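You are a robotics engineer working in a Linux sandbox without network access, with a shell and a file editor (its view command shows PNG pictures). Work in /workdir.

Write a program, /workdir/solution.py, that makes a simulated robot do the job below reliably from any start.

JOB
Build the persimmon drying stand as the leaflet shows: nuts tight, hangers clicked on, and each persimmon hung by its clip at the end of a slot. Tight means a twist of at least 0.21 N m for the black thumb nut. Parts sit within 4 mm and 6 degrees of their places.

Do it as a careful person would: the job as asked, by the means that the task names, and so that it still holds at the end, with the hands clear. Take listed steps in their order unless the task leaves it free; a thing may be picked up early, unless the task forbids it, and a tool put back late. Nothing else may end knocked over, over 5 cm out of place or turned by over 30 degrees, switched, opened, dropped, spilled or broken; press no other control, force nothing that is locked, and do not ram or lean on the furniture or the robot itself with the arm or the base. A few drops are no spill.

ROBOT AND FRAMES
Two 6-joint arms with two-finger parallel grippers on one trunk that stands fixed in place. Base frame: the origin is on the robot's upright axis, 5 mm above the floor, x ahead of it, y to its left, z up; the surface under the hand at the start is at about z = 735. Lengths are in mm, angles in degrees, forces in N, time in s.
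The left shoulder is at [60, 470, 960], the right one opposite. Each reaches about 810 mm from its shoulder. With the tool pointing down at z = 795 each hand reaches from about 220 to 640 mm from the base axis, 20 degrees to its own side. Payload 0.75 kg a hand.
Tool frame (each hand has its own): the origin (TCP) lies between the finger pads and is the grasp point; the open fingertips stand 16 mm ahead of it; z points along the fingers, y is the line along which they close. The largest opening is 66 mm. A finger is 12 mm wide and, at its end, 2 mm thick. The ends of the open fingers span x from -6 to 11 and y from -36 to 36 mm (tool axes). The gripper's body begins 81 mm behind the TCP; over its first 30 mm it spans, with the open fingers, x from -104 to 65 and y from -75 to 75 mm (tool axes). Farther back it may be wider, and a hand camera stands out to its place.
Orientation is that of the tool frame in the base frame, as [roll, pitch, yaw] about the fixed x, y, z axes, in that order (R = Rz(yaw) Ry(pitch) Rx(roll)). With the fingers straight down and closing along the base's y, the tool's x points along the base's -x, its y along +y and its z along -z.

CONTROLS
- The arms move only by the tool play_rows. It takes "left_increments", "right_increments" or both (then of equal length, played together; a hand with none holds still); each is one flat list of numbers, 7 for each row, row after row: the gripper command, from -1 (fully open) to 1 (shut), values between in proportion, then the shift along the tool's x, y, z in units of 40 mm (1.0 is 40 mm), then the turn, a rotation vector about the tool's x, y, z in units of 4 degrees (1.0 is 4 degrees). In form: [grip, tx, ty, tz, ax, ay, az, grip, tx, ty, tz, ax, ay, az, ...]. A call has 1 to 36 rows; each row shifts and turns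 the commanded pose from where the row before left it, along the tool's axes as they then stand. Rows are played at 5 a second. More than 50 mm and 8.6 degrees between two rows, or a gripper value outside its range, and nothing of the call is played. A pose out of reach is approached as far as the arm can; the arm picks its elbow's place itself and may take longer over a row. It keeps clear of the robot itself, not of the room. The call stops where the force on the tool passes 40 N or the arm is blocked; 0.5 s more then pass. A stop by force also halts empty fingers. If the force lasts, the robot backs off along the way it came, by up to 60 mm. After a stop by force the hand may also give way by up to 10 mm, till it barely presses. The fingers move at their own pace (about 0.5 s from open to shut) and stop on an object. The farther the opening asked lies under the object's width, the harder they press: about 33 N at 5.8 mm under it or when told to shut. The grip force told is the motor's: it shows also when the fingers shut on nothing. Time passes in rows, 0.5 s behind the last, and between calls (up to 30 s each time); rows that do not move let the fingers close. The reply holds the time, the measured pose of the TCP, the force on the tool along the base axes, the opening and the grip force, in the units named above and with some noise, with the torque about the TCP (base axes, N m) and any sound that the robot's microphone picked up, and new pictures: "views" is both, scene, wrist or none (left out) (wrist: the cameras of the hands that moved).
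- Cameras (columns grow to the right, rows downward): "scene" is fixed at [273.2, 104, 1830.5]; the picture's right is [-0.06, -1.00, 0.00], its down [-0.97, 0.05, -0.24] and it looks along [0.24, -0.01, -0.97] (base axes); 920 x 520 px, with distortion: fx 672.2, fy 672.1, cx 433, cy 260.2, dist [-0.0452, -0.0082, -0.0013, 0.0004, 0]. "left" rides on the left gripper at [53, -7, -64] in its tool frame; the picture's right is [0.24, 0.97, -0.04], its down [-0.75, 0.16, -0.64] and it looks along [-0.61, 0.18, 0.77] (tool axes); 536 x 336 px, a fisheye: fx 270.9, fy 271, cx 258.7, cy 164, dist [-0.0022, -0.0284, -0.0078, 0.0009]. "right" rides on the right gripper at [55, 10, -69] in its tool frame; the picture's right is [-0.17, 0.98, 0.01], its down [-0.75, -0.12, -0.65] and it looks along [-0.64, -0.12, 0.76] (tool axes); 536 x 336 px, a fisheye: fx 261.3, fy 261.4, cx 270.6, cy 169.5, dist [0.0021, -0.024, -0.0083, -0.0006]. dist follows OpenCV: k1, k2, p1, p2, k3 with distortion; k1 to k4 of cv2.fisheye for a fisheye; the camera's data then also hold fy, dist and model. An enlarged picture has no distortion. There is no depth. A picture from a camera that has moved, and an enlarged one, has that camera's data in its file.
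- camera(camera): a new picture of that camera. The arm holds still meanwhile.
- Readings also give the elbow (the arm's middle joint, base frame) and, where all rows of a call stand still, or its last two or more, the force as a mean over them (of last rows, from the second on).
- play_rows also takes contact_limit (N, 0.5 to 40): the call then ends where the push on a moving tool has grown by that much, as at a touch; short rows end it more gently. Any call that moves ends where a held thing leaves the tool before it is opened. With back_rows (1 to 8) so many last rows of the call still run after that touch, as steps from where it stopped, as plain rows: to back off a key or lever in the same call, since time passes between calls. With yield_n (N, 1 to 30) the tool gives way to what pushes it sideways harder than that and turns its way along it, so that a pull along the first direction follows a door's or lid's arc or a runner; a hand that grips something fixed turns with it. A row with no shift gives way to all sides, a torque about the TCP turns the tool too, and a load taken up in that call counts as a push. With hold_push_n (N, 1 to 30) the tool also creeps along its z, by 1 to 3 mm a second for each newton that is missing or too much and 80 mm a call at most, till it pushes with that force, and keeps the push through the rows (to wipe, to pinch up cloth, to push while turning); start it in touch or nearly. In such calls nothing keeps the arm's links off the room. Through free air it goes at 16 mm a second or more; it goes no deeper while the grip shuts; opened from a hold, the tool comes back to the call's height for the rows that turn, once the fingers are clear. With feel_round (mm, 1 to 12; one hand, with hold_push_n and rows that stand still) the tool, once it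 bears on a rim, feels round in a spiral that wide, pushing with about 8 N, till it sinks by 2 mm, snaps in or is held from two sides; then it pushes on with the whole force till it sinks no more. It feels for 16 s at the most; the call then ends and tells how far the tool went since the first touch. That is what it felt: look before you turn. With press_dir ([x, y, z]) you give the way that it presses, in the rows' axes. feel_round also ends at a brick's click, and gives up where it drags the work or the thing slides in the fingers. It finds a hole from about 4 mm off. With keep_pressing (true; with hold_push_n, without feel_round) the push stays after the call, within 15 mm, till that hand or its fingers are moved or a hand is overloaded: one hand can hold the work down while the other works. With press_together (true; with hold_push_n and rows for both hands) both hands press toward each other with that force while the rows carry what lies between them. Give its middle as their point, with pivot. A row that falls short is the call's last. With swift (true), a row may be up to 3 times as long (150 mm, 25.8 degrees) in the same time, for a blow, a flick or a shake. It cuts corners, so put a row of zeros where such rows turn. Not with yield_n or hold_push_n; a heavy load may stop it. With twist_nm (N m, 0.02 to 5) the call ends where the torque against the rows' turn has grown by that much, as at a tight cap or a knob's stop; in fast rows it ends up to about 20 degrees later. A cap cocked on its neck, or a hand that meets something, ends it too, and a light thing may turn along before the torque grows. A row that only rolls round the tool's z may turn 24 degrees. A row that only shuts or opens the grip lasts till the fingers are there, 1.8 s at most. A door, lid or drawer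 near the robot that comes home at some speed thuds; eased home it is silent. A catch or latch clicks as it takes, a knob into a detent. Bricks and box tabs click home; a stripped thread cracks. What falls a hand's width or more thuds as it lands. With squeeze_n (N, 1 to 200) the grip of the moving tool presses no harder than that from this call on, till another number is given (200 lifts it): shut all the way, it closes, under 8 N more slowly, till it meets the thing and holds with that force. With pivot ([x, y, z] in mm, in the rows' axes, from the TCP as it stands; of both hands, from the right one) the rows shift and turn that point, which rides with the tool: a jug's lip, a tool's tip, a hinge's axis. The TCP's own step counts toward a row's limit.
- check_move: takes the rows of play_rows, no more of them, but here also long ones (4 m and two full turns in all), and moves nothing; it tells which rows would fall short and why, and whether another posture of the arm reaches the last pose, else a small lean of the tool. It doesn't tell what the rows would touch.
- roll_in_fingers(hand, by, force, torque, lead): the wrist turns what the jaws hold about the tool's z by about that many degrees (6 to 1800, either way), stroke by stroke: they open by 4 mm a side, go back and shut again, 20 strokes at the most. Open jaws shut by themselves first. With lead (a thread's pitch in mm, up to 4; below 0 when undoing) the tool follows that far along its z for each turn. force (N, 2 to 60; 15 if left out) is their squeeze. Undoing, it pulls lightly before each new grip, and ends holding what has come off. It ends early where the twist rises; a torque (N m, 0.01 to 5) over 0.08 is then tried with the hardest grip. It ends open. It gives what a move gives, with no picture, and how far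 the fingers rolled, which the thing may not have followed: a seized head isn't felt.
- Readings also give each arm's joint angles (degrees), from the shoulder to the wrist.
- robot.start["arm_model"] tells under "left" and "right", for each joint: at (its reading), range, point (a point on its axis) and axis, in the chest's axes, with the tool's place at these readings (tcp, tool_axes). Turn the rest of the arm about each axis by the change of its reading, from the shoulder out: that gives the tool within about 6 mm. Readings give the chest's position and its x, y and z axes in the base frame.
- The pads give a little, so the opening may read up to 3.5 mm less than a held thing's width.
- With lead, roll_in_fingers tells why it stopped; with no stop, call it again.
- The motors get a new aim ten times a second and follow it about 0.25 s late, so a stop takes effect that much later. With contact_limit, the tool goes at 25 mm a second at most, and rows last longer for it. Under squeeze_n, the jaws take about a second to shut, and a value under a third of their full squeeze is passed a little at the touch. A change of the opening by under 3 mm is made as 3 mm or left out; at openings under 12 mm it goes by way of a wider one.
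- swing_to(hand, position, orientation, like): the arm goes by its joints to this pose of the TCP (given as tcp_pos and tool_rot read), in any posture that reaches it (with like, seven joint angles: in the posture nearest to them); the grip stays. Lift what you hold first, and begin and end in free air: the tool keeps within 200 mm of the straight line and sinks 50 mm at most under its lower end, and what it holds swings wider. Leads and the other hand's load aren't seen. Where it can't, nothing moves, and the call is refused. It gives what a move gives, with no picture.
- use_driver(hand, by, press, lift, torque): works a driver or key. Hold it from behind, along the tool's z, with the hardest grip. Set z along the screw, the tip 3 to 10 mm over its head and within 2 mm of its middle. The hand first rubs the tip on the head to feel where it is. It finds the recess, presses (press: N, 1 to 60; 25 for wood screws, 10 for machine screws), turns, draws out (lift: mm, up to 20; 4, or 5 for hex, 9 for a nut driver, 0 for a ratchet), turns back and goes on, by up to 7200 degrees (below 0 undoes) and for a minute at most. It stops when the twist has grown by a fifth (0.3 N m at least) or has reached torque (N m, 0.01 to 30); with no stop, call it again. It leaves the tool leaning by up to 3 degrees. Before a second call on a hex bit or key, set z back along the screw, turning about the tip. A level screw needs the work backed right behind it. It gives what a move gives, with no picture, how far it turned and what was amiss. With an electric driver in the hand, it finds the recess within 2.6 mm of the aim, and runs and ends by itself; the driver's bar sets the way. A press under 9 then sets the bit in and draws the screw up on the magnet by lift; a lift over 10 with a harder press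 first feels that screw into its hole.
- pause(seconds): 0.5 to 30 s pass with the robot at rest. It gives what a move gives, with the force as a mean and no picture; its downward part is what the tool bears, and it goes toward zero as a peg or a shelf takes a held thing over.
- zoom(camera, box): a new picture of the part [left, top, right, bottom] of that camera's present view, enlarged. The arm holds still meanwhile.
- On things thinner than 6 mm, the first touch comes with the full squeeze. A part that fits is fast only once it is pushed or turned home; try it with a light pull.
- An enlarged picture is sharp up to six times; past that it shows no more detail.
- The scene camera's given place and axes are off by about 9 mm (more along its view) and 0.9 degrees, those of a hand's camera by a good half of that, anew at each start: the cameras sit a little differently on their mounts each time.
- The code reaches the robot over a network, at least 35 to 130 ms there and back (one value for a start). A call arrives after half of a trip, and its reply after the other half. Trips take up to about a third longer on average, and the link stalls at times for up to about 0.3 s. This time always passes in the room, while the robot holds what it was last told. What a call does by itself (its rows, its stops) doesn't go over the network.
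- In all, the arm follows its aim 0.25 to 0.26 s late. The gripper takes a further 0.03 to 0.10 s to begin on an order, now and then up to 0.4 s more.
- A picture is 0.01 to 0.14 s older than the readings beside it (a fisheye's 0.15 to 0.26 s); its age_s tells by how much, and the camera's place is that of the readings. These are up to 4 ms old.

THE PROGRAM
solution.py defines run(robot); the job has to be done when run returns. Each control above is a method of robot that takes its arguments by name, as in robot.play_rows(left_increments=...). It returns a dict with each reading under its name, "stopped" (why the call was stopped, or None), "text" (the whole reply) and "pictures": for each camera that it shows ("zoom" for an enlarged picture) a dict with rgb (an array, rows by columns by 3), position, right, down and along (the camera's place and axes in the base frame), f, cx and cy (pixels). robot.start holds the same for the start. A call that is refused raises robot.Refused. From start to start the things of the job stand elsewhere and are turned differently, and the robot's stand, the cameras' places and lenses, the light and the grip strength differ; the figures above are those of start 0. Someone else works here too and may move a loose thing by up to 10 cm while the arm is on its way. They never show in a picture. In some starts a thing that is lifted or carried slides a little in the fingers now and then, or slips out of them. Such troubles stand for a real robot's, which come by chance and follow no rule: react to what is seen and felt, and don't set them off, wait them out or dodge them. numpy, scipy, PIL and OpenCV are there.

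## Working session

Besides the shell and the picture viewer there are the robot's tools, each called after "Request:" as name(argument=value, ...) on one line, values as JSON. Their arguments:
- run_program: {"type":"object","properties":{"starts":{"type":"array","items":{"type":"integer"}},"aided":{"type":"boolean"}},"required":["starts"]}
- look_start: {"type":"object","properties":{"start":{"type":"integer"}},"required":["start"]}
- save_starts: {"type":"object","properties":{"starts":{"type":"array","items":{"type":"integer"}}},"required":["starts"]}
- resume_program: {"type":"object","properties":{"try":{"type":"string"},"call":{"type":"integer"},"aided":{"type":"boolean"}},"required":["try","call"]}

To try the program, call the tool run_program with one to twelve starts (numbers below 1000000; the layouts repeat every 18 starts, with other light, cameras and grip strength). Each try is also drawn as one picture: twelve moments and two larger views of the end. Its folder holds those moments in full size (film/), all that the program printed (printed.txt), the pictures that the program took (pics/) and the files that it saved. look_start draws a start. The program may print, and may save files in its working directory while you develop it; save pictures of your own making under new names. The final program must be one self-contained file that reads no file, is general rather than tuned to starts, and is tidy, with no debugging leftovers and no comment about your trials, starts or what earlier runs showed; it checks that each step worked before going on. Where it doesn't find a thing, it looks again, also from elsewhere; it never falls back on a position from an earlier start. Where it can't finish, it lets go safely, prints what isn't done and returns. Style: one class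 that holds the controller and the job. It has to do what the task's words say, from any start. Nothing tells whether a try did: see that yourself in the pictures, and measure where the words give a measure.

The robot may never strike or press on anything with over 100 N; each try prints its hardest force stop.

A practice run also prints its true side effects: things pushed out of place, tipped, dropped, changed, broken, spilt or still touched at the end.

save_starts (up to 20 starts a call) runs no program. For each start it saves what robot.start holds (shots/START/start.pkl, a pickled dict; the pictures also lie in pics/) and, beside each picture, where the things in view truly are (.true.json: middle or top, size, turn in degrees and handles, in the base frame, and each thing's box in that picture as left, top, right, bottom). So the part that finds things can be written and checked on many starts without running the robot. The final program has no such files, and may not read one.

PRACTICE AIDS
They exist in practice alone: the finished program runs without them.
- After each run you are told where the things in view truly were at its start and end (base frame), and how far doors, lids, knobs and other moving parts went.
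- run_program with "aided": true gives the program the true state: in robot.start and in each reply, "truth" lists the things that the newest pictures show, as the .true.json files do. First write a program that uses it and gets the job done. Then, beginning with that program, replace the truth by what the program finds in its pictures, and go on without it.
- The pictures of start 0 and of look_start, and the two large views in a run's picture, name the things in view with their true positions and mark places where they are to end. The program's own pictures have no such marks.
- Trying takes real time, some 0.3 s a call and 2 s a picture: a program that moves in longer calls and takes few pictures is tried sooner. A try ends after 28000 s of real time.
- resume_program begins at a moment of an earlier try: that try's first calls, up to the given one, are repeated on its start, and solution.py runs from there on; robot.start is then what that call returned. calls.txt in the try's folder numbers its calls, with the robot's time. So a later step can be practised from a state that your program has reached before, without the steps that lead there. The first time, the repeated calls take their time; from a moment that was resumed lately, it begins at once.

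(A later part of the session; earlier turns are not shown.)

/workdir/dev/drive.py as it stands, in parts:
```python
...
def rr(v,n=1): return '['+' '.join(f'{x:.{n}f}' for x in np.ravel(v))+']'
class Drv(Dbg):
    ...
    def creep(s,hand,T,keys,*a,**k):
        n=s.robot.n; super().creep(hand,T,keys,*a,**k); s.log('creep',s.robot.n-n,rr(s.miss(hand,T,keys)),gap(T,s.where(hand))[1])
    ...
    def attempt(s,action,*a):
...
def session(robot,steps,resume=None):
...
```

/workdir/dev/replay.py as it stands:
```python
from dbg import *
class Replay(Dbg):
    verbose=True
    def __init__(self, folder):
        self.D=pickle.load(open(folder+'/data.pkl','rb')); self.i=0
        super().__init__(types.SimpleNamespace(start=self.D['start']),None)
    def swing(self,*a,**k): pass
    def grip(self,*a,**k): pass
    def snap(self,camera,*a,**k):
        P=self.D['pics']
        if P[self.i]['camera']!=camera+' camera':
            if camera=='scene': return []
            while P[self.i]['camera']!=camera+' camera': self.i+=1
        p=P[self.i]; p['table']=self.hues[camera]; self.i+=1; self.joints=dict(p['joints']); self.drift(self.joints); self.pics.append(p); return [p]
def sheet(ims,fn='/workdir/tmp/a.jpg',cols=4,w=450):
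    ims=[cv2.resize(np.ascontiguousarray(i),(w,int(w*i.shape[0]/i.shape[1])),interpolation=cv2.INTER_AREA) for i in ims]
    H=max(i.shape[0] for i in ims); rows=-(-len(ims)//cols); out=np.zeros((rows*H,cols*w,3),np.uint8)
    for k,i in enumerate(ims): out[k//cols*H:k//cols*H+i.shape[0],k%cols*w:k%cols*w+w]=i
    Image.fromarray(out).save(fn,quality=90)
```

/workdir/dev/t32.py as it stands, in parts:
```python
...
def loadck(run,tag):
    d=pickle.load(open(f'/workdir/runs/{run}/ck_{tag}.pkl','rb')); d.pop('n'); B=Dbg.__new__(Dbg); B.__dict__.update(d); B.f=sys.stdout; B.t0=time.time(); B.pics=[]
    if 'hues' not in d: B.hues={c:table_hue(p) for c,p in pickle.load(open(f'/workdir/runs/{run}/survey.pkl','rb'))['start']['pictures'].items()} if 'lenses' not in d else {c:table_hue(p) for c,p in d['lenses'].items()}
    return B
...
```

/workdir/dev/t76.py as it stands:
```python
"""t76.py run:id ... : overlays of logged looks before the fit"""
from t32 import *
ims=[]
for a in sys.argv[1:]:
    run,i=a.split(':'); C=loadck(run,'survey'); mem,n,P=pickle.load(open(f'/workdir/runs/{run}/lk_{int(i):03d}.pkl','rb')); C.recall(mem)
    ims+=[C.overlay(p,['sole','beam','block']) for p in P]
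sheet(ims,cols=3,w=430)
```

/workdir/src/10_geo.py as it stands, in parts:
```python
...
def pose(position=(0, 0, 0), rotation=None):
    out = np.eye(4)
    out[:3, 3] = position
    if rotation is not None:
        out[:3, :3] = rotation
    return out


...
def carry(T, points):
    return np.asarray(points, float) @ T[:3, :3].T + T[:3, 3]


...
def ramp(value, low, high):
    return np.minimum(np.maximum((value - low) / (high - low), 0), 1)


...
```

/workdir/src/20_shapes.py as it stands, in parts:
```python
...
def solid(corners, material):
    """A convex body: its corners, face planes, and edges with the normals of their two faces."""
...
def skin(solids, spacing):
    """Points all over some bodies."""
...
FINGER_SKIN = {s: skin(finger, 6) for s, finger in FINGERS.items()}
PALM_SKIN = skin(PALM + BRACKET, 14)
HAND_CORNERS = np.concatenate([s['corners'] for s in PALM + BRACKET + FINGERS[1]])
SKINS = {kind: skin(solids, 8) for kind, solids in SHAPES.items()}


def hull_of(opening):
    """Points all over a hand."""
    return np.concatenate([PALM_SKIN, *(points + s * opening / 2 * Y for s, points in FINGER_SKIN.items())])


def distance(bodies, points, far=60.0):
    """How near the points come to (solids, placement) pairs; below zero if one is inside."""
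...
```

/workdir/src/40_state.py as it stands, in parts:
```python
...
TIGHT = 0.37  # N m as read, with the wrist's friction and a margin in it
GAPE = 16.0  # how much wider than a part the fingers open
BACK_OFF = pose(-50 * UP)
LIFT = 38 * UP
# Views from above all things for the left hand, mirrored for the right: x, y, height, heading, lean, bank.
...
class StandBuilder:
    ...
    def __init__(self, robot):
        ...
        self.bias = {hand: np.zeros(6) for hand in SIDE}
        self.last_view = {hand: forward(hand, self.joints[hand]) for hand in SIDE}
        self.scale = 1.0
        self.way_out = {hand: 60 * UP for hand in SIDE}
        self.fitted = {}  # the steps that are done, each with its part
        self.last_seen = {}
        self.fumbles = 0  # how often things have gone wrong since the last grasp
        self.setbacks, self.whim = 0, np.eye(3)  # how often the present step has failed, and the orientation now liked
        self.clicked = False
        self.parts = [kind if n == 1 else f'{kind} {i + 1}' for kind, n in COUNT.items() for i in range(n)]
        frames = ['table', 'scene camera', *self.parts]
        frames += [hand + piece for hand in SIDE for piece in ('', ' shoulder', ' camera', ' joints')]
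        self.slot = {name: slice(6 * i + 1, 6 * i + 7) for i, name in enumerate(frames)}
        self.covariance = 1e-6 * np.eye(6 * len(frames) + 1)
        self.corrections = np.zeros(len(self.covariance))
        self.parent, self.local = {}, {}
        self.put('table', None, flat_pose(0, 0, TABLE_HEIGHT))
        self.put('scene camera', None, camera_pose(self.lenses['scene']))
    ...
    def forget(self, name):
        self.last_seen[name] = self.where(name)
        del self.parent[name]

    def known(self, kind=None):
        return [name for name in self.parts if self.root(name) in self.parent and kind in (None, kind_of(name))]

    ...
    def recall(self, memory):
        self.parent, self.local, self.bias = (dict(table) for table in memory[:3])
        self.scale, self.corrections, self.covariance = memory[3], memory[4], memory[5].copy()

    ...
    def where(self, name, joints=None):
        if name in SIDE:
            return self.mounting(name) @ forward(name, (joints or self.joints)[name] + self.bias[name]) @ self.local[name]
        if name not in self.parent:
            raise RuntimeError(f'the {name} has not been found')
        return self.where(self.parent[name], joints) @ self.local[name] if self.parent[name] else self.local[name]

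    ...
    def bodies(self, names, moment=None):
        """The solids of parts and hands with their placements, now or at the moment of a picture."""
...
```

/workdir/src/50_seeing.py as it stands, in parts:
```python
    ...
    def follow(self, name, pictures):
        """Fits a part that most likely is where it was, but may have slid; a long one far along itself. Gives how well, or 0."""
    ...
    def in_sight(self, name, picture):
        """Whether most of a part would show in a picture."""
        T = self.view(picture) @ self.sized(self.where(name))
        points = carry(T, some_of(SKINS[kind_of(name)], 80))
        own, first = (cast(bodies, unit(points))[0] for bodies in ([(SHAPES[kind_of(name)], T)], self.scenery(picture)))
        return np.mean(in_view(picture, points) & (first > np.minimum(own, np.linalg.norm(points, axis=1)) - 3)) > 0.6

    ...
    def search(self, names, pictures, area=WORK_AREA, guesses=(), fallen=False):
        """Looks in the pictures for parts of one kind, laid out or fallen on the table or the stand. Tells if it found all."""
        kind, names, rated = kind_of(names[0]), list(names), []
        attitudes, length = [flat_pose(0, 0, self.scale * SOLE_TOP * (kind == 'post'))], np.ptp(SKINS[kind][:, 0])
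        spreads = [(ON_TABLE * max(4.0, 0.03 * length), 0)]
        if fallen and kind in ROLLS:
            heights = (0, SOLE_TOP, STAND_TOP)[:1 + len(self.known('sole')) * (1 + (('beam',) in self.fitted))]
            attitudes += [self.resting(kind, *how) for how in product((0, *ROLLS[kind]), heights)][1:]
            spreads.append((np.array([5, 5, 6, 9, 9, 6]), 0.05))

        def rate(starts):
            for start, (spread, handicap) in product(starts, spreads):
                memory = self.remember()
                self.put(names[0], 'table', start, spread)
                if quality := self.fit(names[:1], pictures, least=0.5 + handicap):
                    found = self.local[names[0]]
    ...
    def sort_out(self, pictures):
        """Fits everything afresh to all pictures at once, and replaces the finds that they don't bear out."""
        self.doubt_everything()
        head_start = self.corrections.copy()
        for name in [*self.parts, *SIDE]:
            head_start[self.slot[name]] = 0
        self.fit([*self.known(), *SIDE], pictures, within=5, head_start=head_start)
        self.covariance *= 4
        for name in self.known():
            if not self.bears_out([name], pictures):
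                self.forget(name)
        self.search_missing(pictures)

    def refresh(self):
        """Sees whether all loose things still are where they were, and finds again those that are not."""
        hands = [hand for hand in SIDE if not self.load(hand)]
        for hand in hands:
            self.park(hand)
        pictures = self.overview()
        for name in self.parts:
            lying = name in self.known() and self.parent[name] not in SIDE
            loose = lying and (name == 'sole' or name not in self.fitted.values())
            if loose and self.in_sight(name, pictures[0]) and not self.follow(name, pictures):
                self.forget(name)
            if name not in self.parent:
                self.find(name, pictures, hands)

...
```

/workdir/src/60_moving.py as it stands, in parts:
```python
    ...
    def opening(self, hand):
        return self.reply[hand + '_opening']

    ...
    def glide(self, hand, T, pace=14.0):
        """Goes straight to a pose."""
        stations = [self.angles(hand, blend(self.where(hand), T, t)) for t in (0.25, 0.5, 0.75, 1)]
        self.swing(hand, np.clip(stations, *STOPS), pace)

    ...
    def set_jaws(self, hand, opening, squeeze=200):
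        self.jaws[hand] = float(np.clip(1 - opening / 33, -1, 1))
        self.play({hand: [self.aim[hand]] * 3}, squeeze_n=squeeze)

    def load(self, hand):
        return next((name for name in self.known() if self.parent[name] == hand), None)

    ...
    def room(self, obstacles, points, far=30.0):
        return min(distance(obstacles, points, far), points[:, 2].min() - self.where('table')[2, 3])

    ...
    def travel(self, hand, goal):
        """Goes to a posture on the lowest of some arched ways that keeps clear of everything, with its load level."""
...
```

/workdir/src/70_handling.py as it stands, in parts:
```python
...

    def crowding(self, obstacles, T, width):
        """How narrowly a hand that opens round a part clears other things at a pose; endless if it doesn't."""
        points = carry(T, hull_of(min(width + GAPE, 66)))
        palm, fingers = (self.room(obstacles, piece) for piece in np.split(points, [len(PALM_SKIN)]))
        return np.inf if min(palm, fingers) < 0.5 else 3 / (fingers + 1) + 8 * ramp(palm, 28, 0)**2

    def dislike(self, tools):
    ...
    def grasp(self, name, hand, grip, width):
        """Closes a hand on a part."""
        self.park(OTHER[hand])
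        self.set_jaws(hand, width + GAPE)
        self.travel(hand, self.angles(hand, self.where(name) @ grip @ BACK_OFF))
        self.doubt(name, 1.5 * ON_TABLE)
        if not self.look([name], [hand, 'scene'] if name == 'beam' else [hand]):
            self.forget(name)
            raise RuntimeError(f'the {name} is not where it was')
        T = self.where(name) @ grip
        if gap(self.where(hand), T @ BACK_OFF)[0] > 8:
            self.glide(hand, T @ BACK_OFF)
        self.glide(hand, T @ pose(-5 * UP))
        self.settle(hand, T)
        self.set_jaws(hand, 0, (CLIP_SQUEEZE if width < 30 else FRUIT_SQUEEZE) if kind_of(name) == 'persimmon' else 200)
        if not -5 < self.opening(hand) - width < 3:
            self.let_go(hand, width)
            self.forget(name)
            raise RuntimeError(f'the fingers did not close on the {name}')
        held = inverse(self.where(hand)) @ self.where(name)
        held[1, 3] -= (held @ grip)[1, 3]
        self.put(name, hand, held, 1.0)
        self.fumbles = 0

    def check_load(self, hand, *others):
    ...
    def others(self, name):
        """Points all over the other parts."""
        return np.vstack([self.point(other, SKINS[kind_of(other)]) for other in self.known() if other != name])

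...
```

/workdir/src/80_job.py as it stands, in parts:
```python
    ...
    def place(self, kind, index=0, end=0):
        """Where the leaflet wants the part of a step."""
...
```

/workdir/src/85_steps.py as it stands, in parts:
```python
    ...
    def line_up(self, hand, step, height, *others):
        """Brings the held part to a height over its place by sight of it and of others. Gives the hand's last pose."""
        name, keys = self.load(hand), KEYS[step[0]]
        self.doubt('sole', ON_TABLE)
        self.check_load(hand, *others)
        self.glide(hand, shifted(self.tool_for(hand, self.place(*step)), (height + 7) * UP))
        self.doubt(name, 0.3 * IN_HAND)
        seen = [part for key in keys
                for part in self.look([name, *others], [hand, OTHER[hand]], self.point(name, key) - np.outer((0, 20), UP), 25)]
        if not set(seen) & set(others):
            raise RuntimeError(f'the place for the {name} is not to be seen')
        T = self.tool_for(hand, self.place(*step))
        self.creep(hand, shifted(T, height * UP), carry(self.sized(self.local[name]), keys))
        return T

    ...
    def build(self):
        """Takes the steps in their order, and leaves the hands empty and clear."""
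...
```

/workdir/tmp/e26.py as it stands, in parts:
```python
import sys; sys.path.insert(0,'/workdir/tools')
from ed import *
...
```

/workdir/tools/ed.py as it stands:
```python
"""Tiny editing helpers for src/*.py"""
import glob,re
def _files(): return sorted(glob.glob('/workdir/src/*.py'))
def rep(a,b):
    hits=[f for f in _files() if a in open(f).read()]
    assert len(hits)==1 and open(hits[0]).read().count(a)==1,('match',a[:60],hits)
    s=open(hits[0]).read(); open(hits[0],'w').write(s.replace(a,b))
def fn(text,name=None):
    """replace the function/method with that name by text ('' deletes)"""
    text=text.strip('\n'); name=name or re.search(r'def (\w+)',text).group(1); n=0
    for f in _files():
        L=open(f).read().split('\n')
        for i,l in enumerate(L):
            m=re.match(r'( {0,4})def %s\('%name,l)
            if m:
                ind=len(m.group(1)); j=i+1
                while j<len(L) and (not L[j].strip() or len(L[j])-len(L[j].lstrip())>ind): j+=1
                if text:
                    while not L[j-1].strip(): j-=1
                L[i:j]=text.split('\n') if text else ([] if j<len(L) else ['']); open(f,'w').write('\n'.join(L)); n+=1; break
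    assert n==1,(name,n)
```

```bash
cd /workdir; W=230 tools/win 054_start206 470 660 | cut -c1-250 | head -50; echo; W=200 tools/win 054_start230 235 275 | cut -c1-250
```

```text
beam@81r,82s:0.91 |471 look beam d[0.1 0.0 0.0]0.2 e[0.1 0.0 -0.5 -0.3 0.3]
|476 settle 2 [-2.3 -0.4 -5.7] [-0.6 -0.6 0.2] 0.15
beam@83r:0.78 0 |480 look beam d[-0.1 -0.1 0.6]0.3 e[-0.4 0.4 -1.2 0.0 -0.5]
beam@84r:0.75 0 0 0 0 0 sole@84r:0.92 |490 look beam d[-0.0 0.0 -0.1]0.1 e[-0.0 0.1 -1.1 -0.1 -0.4] sole d[0.3 -0.0 -0.0]0.0 e[0.1 0.1 -1.3 -0.1 0.0]
beam@85l:0.59 0 0 0 post 2@85l:0.65 0 0 0 |492 look beam d[0.0 0.0 -0.1]0.1 e[0.3 0.2 -0.9 0.1 -0.4] post 2 d[-0.1 0.0 -0.0]0.2 e[0.5 0.3 -0.6 0.5 0.1]
beam@86r,87l:0.78 0 post 1@86r,87l:0.81 0 post 2@86r,87l:0.75 0 sole@86r,87l:0.91 |492 look beam d[0.0 0.0 -0.2]0.1 e[0.2 -0.6 -0.9 0.1 -0.3] post 1 d[-0.0 0.0 0.0]0.0 e[-1.0 0.2 -0.5 0.6 0.1] post 2 d[0.0 0.1 -0.0]0.1 e[0.5 0.6 -
|497 creep 4 [0.3 0.6 -1.0 0.2 0.6 0.1] 0.23
|505 push 11 0.18 [-0.0 0.2 -0.2]
beam@88l,89r,90s:0.82 0 sole@88l,89r,90s:0.94 post 1@88l,89r,90s:0.55 0 post 2@88l,89r,90s:0.62 0 |509 look beam d[0.3 0.4 0.4]0.3 e[0.1 -0.2 -0.5 -0.3 0.2] sole d[-0.2 -0.4 -0.0]0.1 e[-0.2 0.3 -1.4 -0.2 0.0] post 1 d[0.0 -0.0 -0.
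|509 CONFIRM ('beam',) [-0.7 0.5 0.6] [-0.2 -0.0 -0.1]
|509 CK beam 290
|509 GRASP nut 1 right lean 0 w 29.07 [377 -206 743]
nut 1@91r:0.60 0 |522 look nut 1 d[-0.2 -0.1 0.0]0.0 e[0.6 -0.1 -1.3 -0.2 0.1]
|527 settle 3 [1.5 4.2 -4.6] [-0.5 0.1 -0.0] 0.44
nut 1@92r:0.75 0 |531 look nut 1 d[-0.6 -0.1 -0.2]0.2 e[0.4 0.4 -0.8 0.6 0.3]
nut 1@93r:0.83 0 0 0 0 0 |544 look nut 1 d[0.0 -0.0 0.1]0.2 e[0.1 -0.2 -0.3 0.8 0.2]
nut 1@94r,95l:0.94 0 0 0 0 |546 look nut 1 d[-0.1 0.0 -0.1]0.3 e[0.6 0.1 -1.5 1.1 -0.3]
|546 TROUBLE start_nut the place for the nut 1 is not to be seen
|557 LOAD nut 1 True [-0.2 -0.2 0.4] tilt 1.41 [0.7 -0.4 -1.3 1.2 0.4]
|582 SWING right [-0.1 -0.4 0.9 -0.2 -0.4 -0.0] 78
nut 1@106r:0.76 0 |582 look nut 1 d[-2.9 -0.0 -0.8]1.0 e[1.0 0.2 -0.8 15.1 0.8]
|585 SWING right [0.2 -0.2 0.8 -0.2 -0.3 0.1] 4
|586 settle 2 [4.2 1.6 -4.4] [-0.8 -0.2 -0.4] 0.63
nut 1@107l,108r,109s:0.47 0 |590 look nut 1 d[0.5 -0.1 -0.8]0.8 e[0.9 -0.5 -2.0 14.7 0.9]
|590 GRASP nut 1 right lean 0 w 29.36 [403 -275 742]
nut 1@110r:0.67 0 |595 look nut 1 d[-0.1 0.1 -0.0]1.5 e[0.8 -0.4 -2.0 13.2 1.2]
|598 SWING right [0.0 -0.0 1.0 0.0 -0.1 -0.0] 4
|600 settle 3 [6.7 3.4 -1.6] [-0.2 0.1 -0.2] 0.54
nut 1@111r:0.80 0 |604 look nut 1 d[-1.0 -0.1 -0.3]0.8 e[1.2 -0.2 -1.5 8.5 0.6]
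|610 SWING right [0.0 -0.0 0.9 0.0 -0.4 0.0] 23
nut 1@112r:0.75 0 0 0 0 0 |618 look nut 1 d[-0.0 0.0 0.1]0.5 e[-0.2 -0.2 -2.1 7.5 -0.3]
nut 1@113r,114l:0.83 0 0 0 0 0 |620 look nut 1 d[0.0 -0.1 -0.2]0.9 e[0.2 0.3 -1.9 6.8 -0.2]
|620 TROUBLE start_nut the place for the nut 1 is not to be seen
|630 LOAD nut 1 True [-0.0 -0.6 2.2] tilt 1.06 [0.2 -0.6 -2.3 5.1 0.1]
nut 1@125r:0.78 0 0 0 0 0 |653 look nut 1 d[0.5 0.2 0.6]1.8 e[0.0 -0.1 -1.5 1.8 -0.3]
nut 1@126r,127l:0.88 post 2@126r,127l:0.47 0 0 0 |655 look nut 1 d[0.1 0.0 0.4]1.0 e[0.4 -0.6 -2.7 1.0 -0.2] post 2 d[0.0 -0.0 0.0]0.0 e[2.7 -2.3 -1.8 1.3 0.1]
|660 creep 6 [-0.3 -0.6 0.9] 0.52

p 6@47l:0.88 |236 look p 6 d[0.3 -0.2 0.8]0.3 e[-10.4 5.2 -1.8 0.0 0.7]
p 6@48l:0.88 |241 look p 6 d[-0.1 0.1 0.3]0.1 e[-11.3 6.2 -1.5 0.0 -0.9]
|246 settle 3 [-0.3 0.1 -6.7] [0.3 -0.4 0.8] 0.11
p 6@49l,50r,51s:0.84 0 |250 look p 6 d[-0.4 -1.5 0.8]0.4 e[-10.2 5.8 -1.6 0.0 0.3]
|250 GRASP beam left lean 5 w 28.84 [393 117 741]
beam@52l,53s:0.87 |257 look beam d[0.2 -0.3 -0.0]0.1 e[-8.2 6.1 -2.4 -0.2 0.2]
|264 TROUBLE lay_out the arm was stopped: stopped in row 1 (left hand): the force on the tool passed its limit at 40 N (the readings are from after the stop); the commanded pose is now the measured on
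|273 TROUBLE lay_out the beam cannot be moved
```

View /workdir/runs/054_start206/film.png

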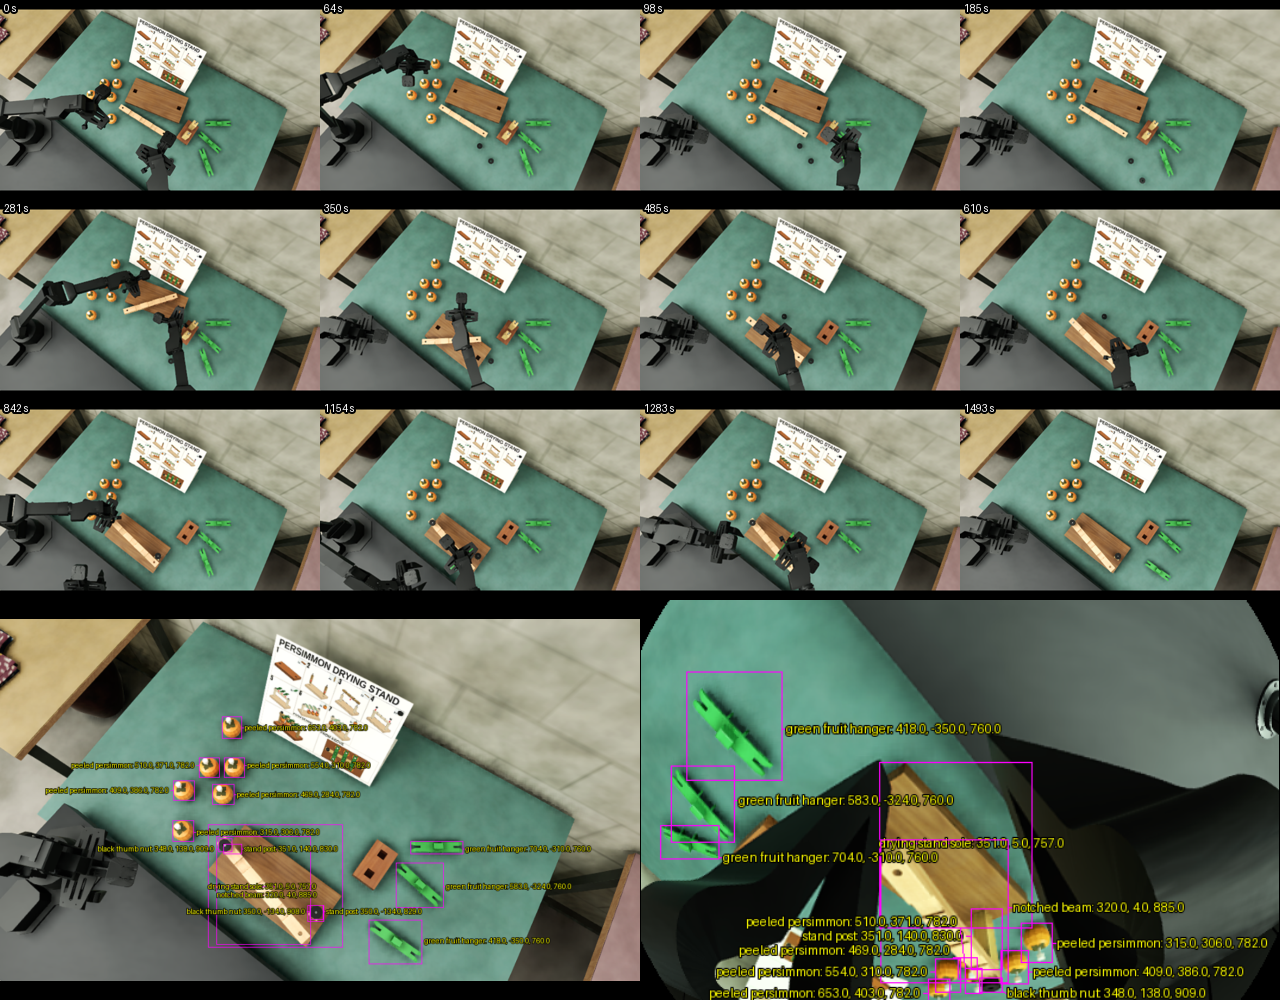

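```bash
cd /workdir/dev; cat > t85.py <<'E'
from t32 import *
run='054_start206'; B=loadck(run,'beam')
def at(i):
    mem,n,P=pickle.load(open(f'/workdir/runs/{run}/lk_{i:03d}.pkl','rb')); return mem,P[0]['joints'],P[0]['openings']
def swing(hand,way,pace):
    o=[]
    for q in way:
        T=B.where(hand,{hand:q}); o.append((distance(B.bodies(['beam',*B.known('post')]),carry(T,hull_of(B.opening(hand)))),rr(T[:3,3],0)))
    print(hand,*[f'{d:.0f}' for d,_ in o]); print(*[p for _,p in o[::4]])
B.swing=swing
m,j,o=at(91); B.reply['right_opening']=45; B.travel('right',j['right'])
B.joints=dict(j); print('approach',[round(distance(B.bodies(['beam',*B.known('post')]),carry(B.where('right'),hull_of(45)+d*UP))) for d in range(0,55,5)],j['right'])
m,j,o=at(92); B.recall(m); B.joints=dict(j); m2,j2,o2=at(93); q=j2['right'].copy(); print(j['right'],q,j['left'],j2['left'])
B.reply['right_opening']=28
q[5]+=36*np.round((j['right'][5]-q[5])/36); B.travel('right',q); B.joints['right']=j2['right']; B.travel('left',j2['left'])
E
python t85.py; sed -n 291,315p ../runs/054_start206/calls.txt | tr '\n' ';'; python t76.py 054_start206:91 054_start206:92 054_start206:93
```

```text
right 28 30 32 34 36 38 40 42 44 46 49 51 52 48 49 52 54 56 59 60 60 60 60 60 60 60 60 60 60 60 60 60 60 60 60 60 46 37 28 26 23 17 14 10 9 10 7 2
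[349 -22 945] [356 -44 954] [362 -67 964] [367 -90 973] [371 -113 982] [374 -137 991] [375 -161 1001] [376 -185 1010] [375 -209 1019] [384 -201 962] [386 -199 905] [382 -203 851]
approach [2, -2, -2, -2, -2, -2, -2, -2, -1, -1, 0] [  39.74   25.74  104.57   -0.87   51.25 -116.41]
[  40.05   27.72  104.32   -0.86   49.54 -115.48] [  48.84   19.42   85.83   -0.67   76.13 -126.19] [-66.35 -24.51 120.26  -0.2   83.95  -1.13] [-83.89   5.21 102.51  27.65  44.79 -45.81]
right 0 5 8 8 9 13 15 23 27 37 42 52 60 60 60 60 60 60 60 60 60 60 60 60 60 60 60 60 60 60 56 44 32 20
[377 -203 812] [380 -200 871] [377 -203 933] [375 -185 978] [369 -162 1018] [358 -144 1058] [353 -134 1054] [355 -131 1005] [352 -135 957]
left 60 60 60 60 60 60 60 60 60 60 60 60 60 60 60 60 60 60 60 60
[150 262 1028] [174 213 1022] [190 159 1016] [195 102 1010] [188 43 1002]
291 514.7 s play_rows;292 515.9 s play_rows;293 521.9 s play_rows;294 521.9 s zoom;295 524.6 s play_rows;296 525.7 s play_rows;297 526.5 s play_rows;298 527.3 s play_rows;299 528.6 s play_rows;300 531.4 s play_rows;301 531.5 s zoom;302 537.3 s play_rows;303 538.9 s play_rows;304 540.2 s play_rows;305 543.7 s play_rows;306 544.0 s zoom;307 546.2 s play_rows;308 546.3 s zoom;309 546.4 s zoom;310 547.6 s swing_to;311 548.4 s swing_to;312 551.8 s play_rows;313 553.1 s play_rows;314 556.7 s play_rows;315 556.8 s zoom;
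```

```bash
cd /workdir; cat > tmp/e27.py <<'E'
import sys; sys.path.insert(0,'/workdir/tools')
from ed import *
rep("PALM_SKIN = skin(PALM + BRACKET, 14)\n","""PALM_SKIN = skin(PALM + BRACKET, 14)
BACK_OFF = pose(-50 * UP)
PALM_WAKE = skin([solid([*s['corners'], *carry(BACK_OFF, s['corners'])], HIDDEN) for s in PALM + BRACKET], 14)
""")
rep("GAPE = 16.0  # how much wider than a part the fingers open\nBACK_OFF = pose(-50 * UP)\n","GAPE = 16.0  # how much wider than a part the fingers open\n")
fn('''    def crowding(self, obstacles, T, width):
        """How narrowly a hand that opens round a part clears other things on its way to a pose; endless if it doesn't."""
        fingers = self.room(obstacles, carry(T, hull_of(min(width + self.gape, 66))[len(PALM_SKIN):]))
        palm = self.room(obstacles, carry(T, PALM_WAKE)) if fingers > 0.5 else 0
        return np.inf if palm < 0.4 * self.gape else 3 / (fingers + 1) + 8 * ramp(palm, 28, 0)**2
''')
rep("        self.clicked = False\n        self.parts","        self.gape = GAPE  # less while a part is hemmed in\n        self.clicked = False\n        self.parts")
rep('''        self.set_jaws(hand, width + GAPE)
        self.travel(''','''        self.set_jaws(hand, width + max(self.gape, 8))
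        self.travel(''')
rep('''        self.glide(hand, T @ pose(-5 * UP))
''','''        if self.gape < GAPE:
            self.glide(hand, T @ pose(-24 * UP))
            self.creep(hand, T @ pose(-5 * UP), [PAD], -T[:3, 2], 1.5)
        else:
            self.glide(hand, T @ pose(-5 * UP))
''')
rep('''        self.put(name, hand, held, 1.0)
        self.fumbles = 0
''','''        self.put(name, hand, held, 1.0)
        self.fumbles, self.gape = 0, GAPE
''')
rep('''            self.forget(name)
        raise RuntimeError(f'the {name} cannot be moved')''','''            self.forget(name)
        self.gape = max(self.gape - 6, 4)
        raise RuntimeError(f'the {name} cannot be moved')''')
rep("if not set(seen) & set(others):","if others[-1] not in seen:")
rep('''"""Brings the held part to a height over its place by sight of it and of others. Gives the hand's last pose."""''','''"""Brings the held part to a height over its place by sight of it and of others, of which the last has to be seen.

        Gives the hand's pose with the part in place.
        """''')
rep('''            heights = (0, SOLE_TOP, STAND_TOP)[:1 + len(self.known('sole')) * (1 + (('beam',) in self.fitted))]
''','''            levels = 1 + len(self.known('sole')) * (1 + (('post', 1) in self.fitted))
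            heights = (0, SOLE_TOP, STAND_TOP - BEAM_TOP * (kind == 'beam'))[:levels]
''')
rep('''        for name in self.parts:
            lying = name in self.known() and self.parent[name] not in SIDE
            loose = lying and (name == 'sole' or name not in self.fitted.values())
            if loose and self.in_sight(name, pictures[0]) and not self.follow(name, pictures):
                self.forget(name)
            if name not in self.parent:
''','''        fast = set(self.fitted.values()) - ({'sole'} if ('nut', -1) in self.fitted else {'sole', 'beam'})
        for name in self.parts:
            loose = name in self.known() and self.parent[name] not in SIDE and name not in fast
            if loose and self.in_sight(name, pictures[0]) and not self.follow(name, pictures):
                self.forget(name)
                if name == 'beam':
                    self.fitted.pop(('beam',), None)
            if name not in self.parent:
''')
E
python tmp/e27.py; awk 'length>130' src/*.py; grep -A1 "not to be seen" runs/054_start206/log.txt | grep -m1 CK; grep -A1 "40 N" runs/054_start230/log.txt | grep -m1 CK
cat > dev/wrap_res.py <<'E'
import sys; sys.path.insert(0,'/workdir/dev')
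from drive import *
CASES={546:('054_start206','trouble309',('twist',-1)),264:('054_start230','trouble%s',('post',-1))}
def run(robot):
    r,tag,stop=CASES[min(CASES,key=lambda t:abs(t-robot.start['clock']))]
    def steps(B): B.gape=GAPE; B.max_troubles=8; B.stop_after=stop; B.attempt(B.recover); B.build()
    session(robot,steps,(r,tag))
E
```

```text
[ 707   546] CK trouble309 309
[ 385   264] CK trouble122 122
```

```bash
cd /workdir && ls && wc -l src/*.py && cat dev/wrap_res.py && cat solution.py && cat tmp/e27.py
```

```text
dev
pics
runs
shots
solution.py
src
src_bak1
src_bak2
src_bak3
src_bak4
start0
tmp
tools
   177 src/10_geo.py
   135 src/20_shapes.py
   160 src/30_vision.py
   247 src/40_state.py
   317 src/50_seeing.py
   204 src/60_moving.py
   289 src/70_handling.py
   118 src/80_job.py
   225 src/85_steps.py
     3 src/90_run.py
  1875 total
import sys; sys.path.insert(0,'/workdir/dev')
from drive import *
CASES={546:('054_start206','trouble309',('twist',-1)),264:('054_start230','trouble%s',('post',-1))}
def run(robot):
    r,tag,stop=CASES[min(CASES,key=lambda t:abs(t-robot.start['clock']))]
    def steps(B): B.gape=GAPE; B.max_troubles=8; B.stop_after=stop; B.attempt(B.recover); B.build()
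    session(robot,steps,(r,tag))
import sys; sys.path.insert(0,'/workdir/dev')
from drive import *
def steps(B): B.max_troubles=20; B.build()
def run(robot): session(robot,steps)
import sys; sys.path.insert(0,'/workdir/tools')
from ed import *
rep("PALM_SKIN = skin(PALM + BRACKET, 14)\n","""PALM_SKIN = skin(PALM + BRACKET, 14)
BACK_OFF = pose(-50 * UP)
PALM_WAKE = skin([solid([*s['corners'], *carry(BACK_OFF, s['corners'])], HIDDEN) for s in PALM + BRACKET], 14)
""")
rep("GAPE = 16.0  # how much wider than a part the fingers open\nBACK_OFF = pose(-50 * UP)\n","GAPE = 16.0  # how much wider than a part the fingers open\n")
fn('''    def crowding(self, obstacles, T, width):
        """How narrowly a hand that opens round a part clears other things on its way to a pose; endless if it doesn't."""
        fingers = self.room(obstacles, carry(T, hull_of(min(width + self.gape, 66))[len(PALM_SKIN):]))
        palm = self.room(obstacles, carry(T, PALM_WAKE)) if fingers > 0.5 else 0
        return np.inf if palm < 0.4 * self.gape else 3 / (fingers + 1) + 8 * ramp(palm, 28, 0)**2
''')
rep("        self.clicked = False\n        self.parts","        self.gape = GAPE  # less while a part is hemmed in\n        self.clicked = False\n        self.parts")
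rep('''        self.set_jaws(hand, width + GAPE)
        self.travel(''','''        self.set_jaws(hand, width + max(self.gape, 8))
        self.travel(''')
rep('''        self.glide(hand, T @ pose(-5 * UP))
''','''        if self.gape < GAPE:
            self.glide(hand, T @ pose(-24 * UP))
            self.creep(hand, T @ pose(-5 * UP), [PAD], -T[:3, 2], 1.5)
        else:
            self.glide(hand, T @ pose(-5 * UP))
''')
rep('''        self.put(name, hand, held, 1.0)
        self.fumbles = 0
''','''        self.put(name, hand, held, 1.0)
        self.fumbles, self.gape = 0, GAPE
''')
rep('''            self.forget(name)
        raise RuntimeError(f'the {name} cannot be moved')''','''            self.forget(name)
        self.gape = max(self.gape - 6, 4)
        raise RuntimeError(f'the {name} cannot be moved')''')
rep("if not set(seen) & set(others):","if others[-1] not in seen:")
rep('''"""Brings the held part to a height over its place by sight of it and of others. Gives the hand's last pose."""''','''"""Brings the held part to a height over its place by sight of it and of others, of which the last has to be seen.

        Gives the hand's pose with the part in place.
        """''')
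rep('''            heights = (0, SOLE_TOP, STAND_TOP)[:1 + len(self.known('sole')) * (1 + (('beam',) in self.fitted))]
''','''            levels = 1 + len(self.known('sole')) * (1 + (('post', 1) in self.fitted))
            heights = (0, SOLE_TOP, STAND_TOP - BEAM_TOP * (kind == 'beam'))[:levels]
''')
rep('''        for name in self.parts:
            lying = name in self.known() and self.parent[name] not in SIDE
            loose = lying and (name == 'sole' or name not in self.fitted.values())
            if loose and self.in_sight(name, pictures[0]) and not self.follow(name, pictures):
                self.forget(name)
            if name not in self.parent:
''','''        fast = set(self.fitted.values()) - ({'sole'} if ('nut', -1) in self.fitted else {'sole', 'beam'})
        for name in self.parts:
            loose = name in self.known() and self.parent[name] not in SIDE and name not in fast
            if loose and self.in_sight(name, pictures[0]) and not self.follow(name, pictures):
                self.forget(name)
                if name == 'beam':
                    self.fitted.pop(('beam',), None)
            if name not in self.parent:
''')
```

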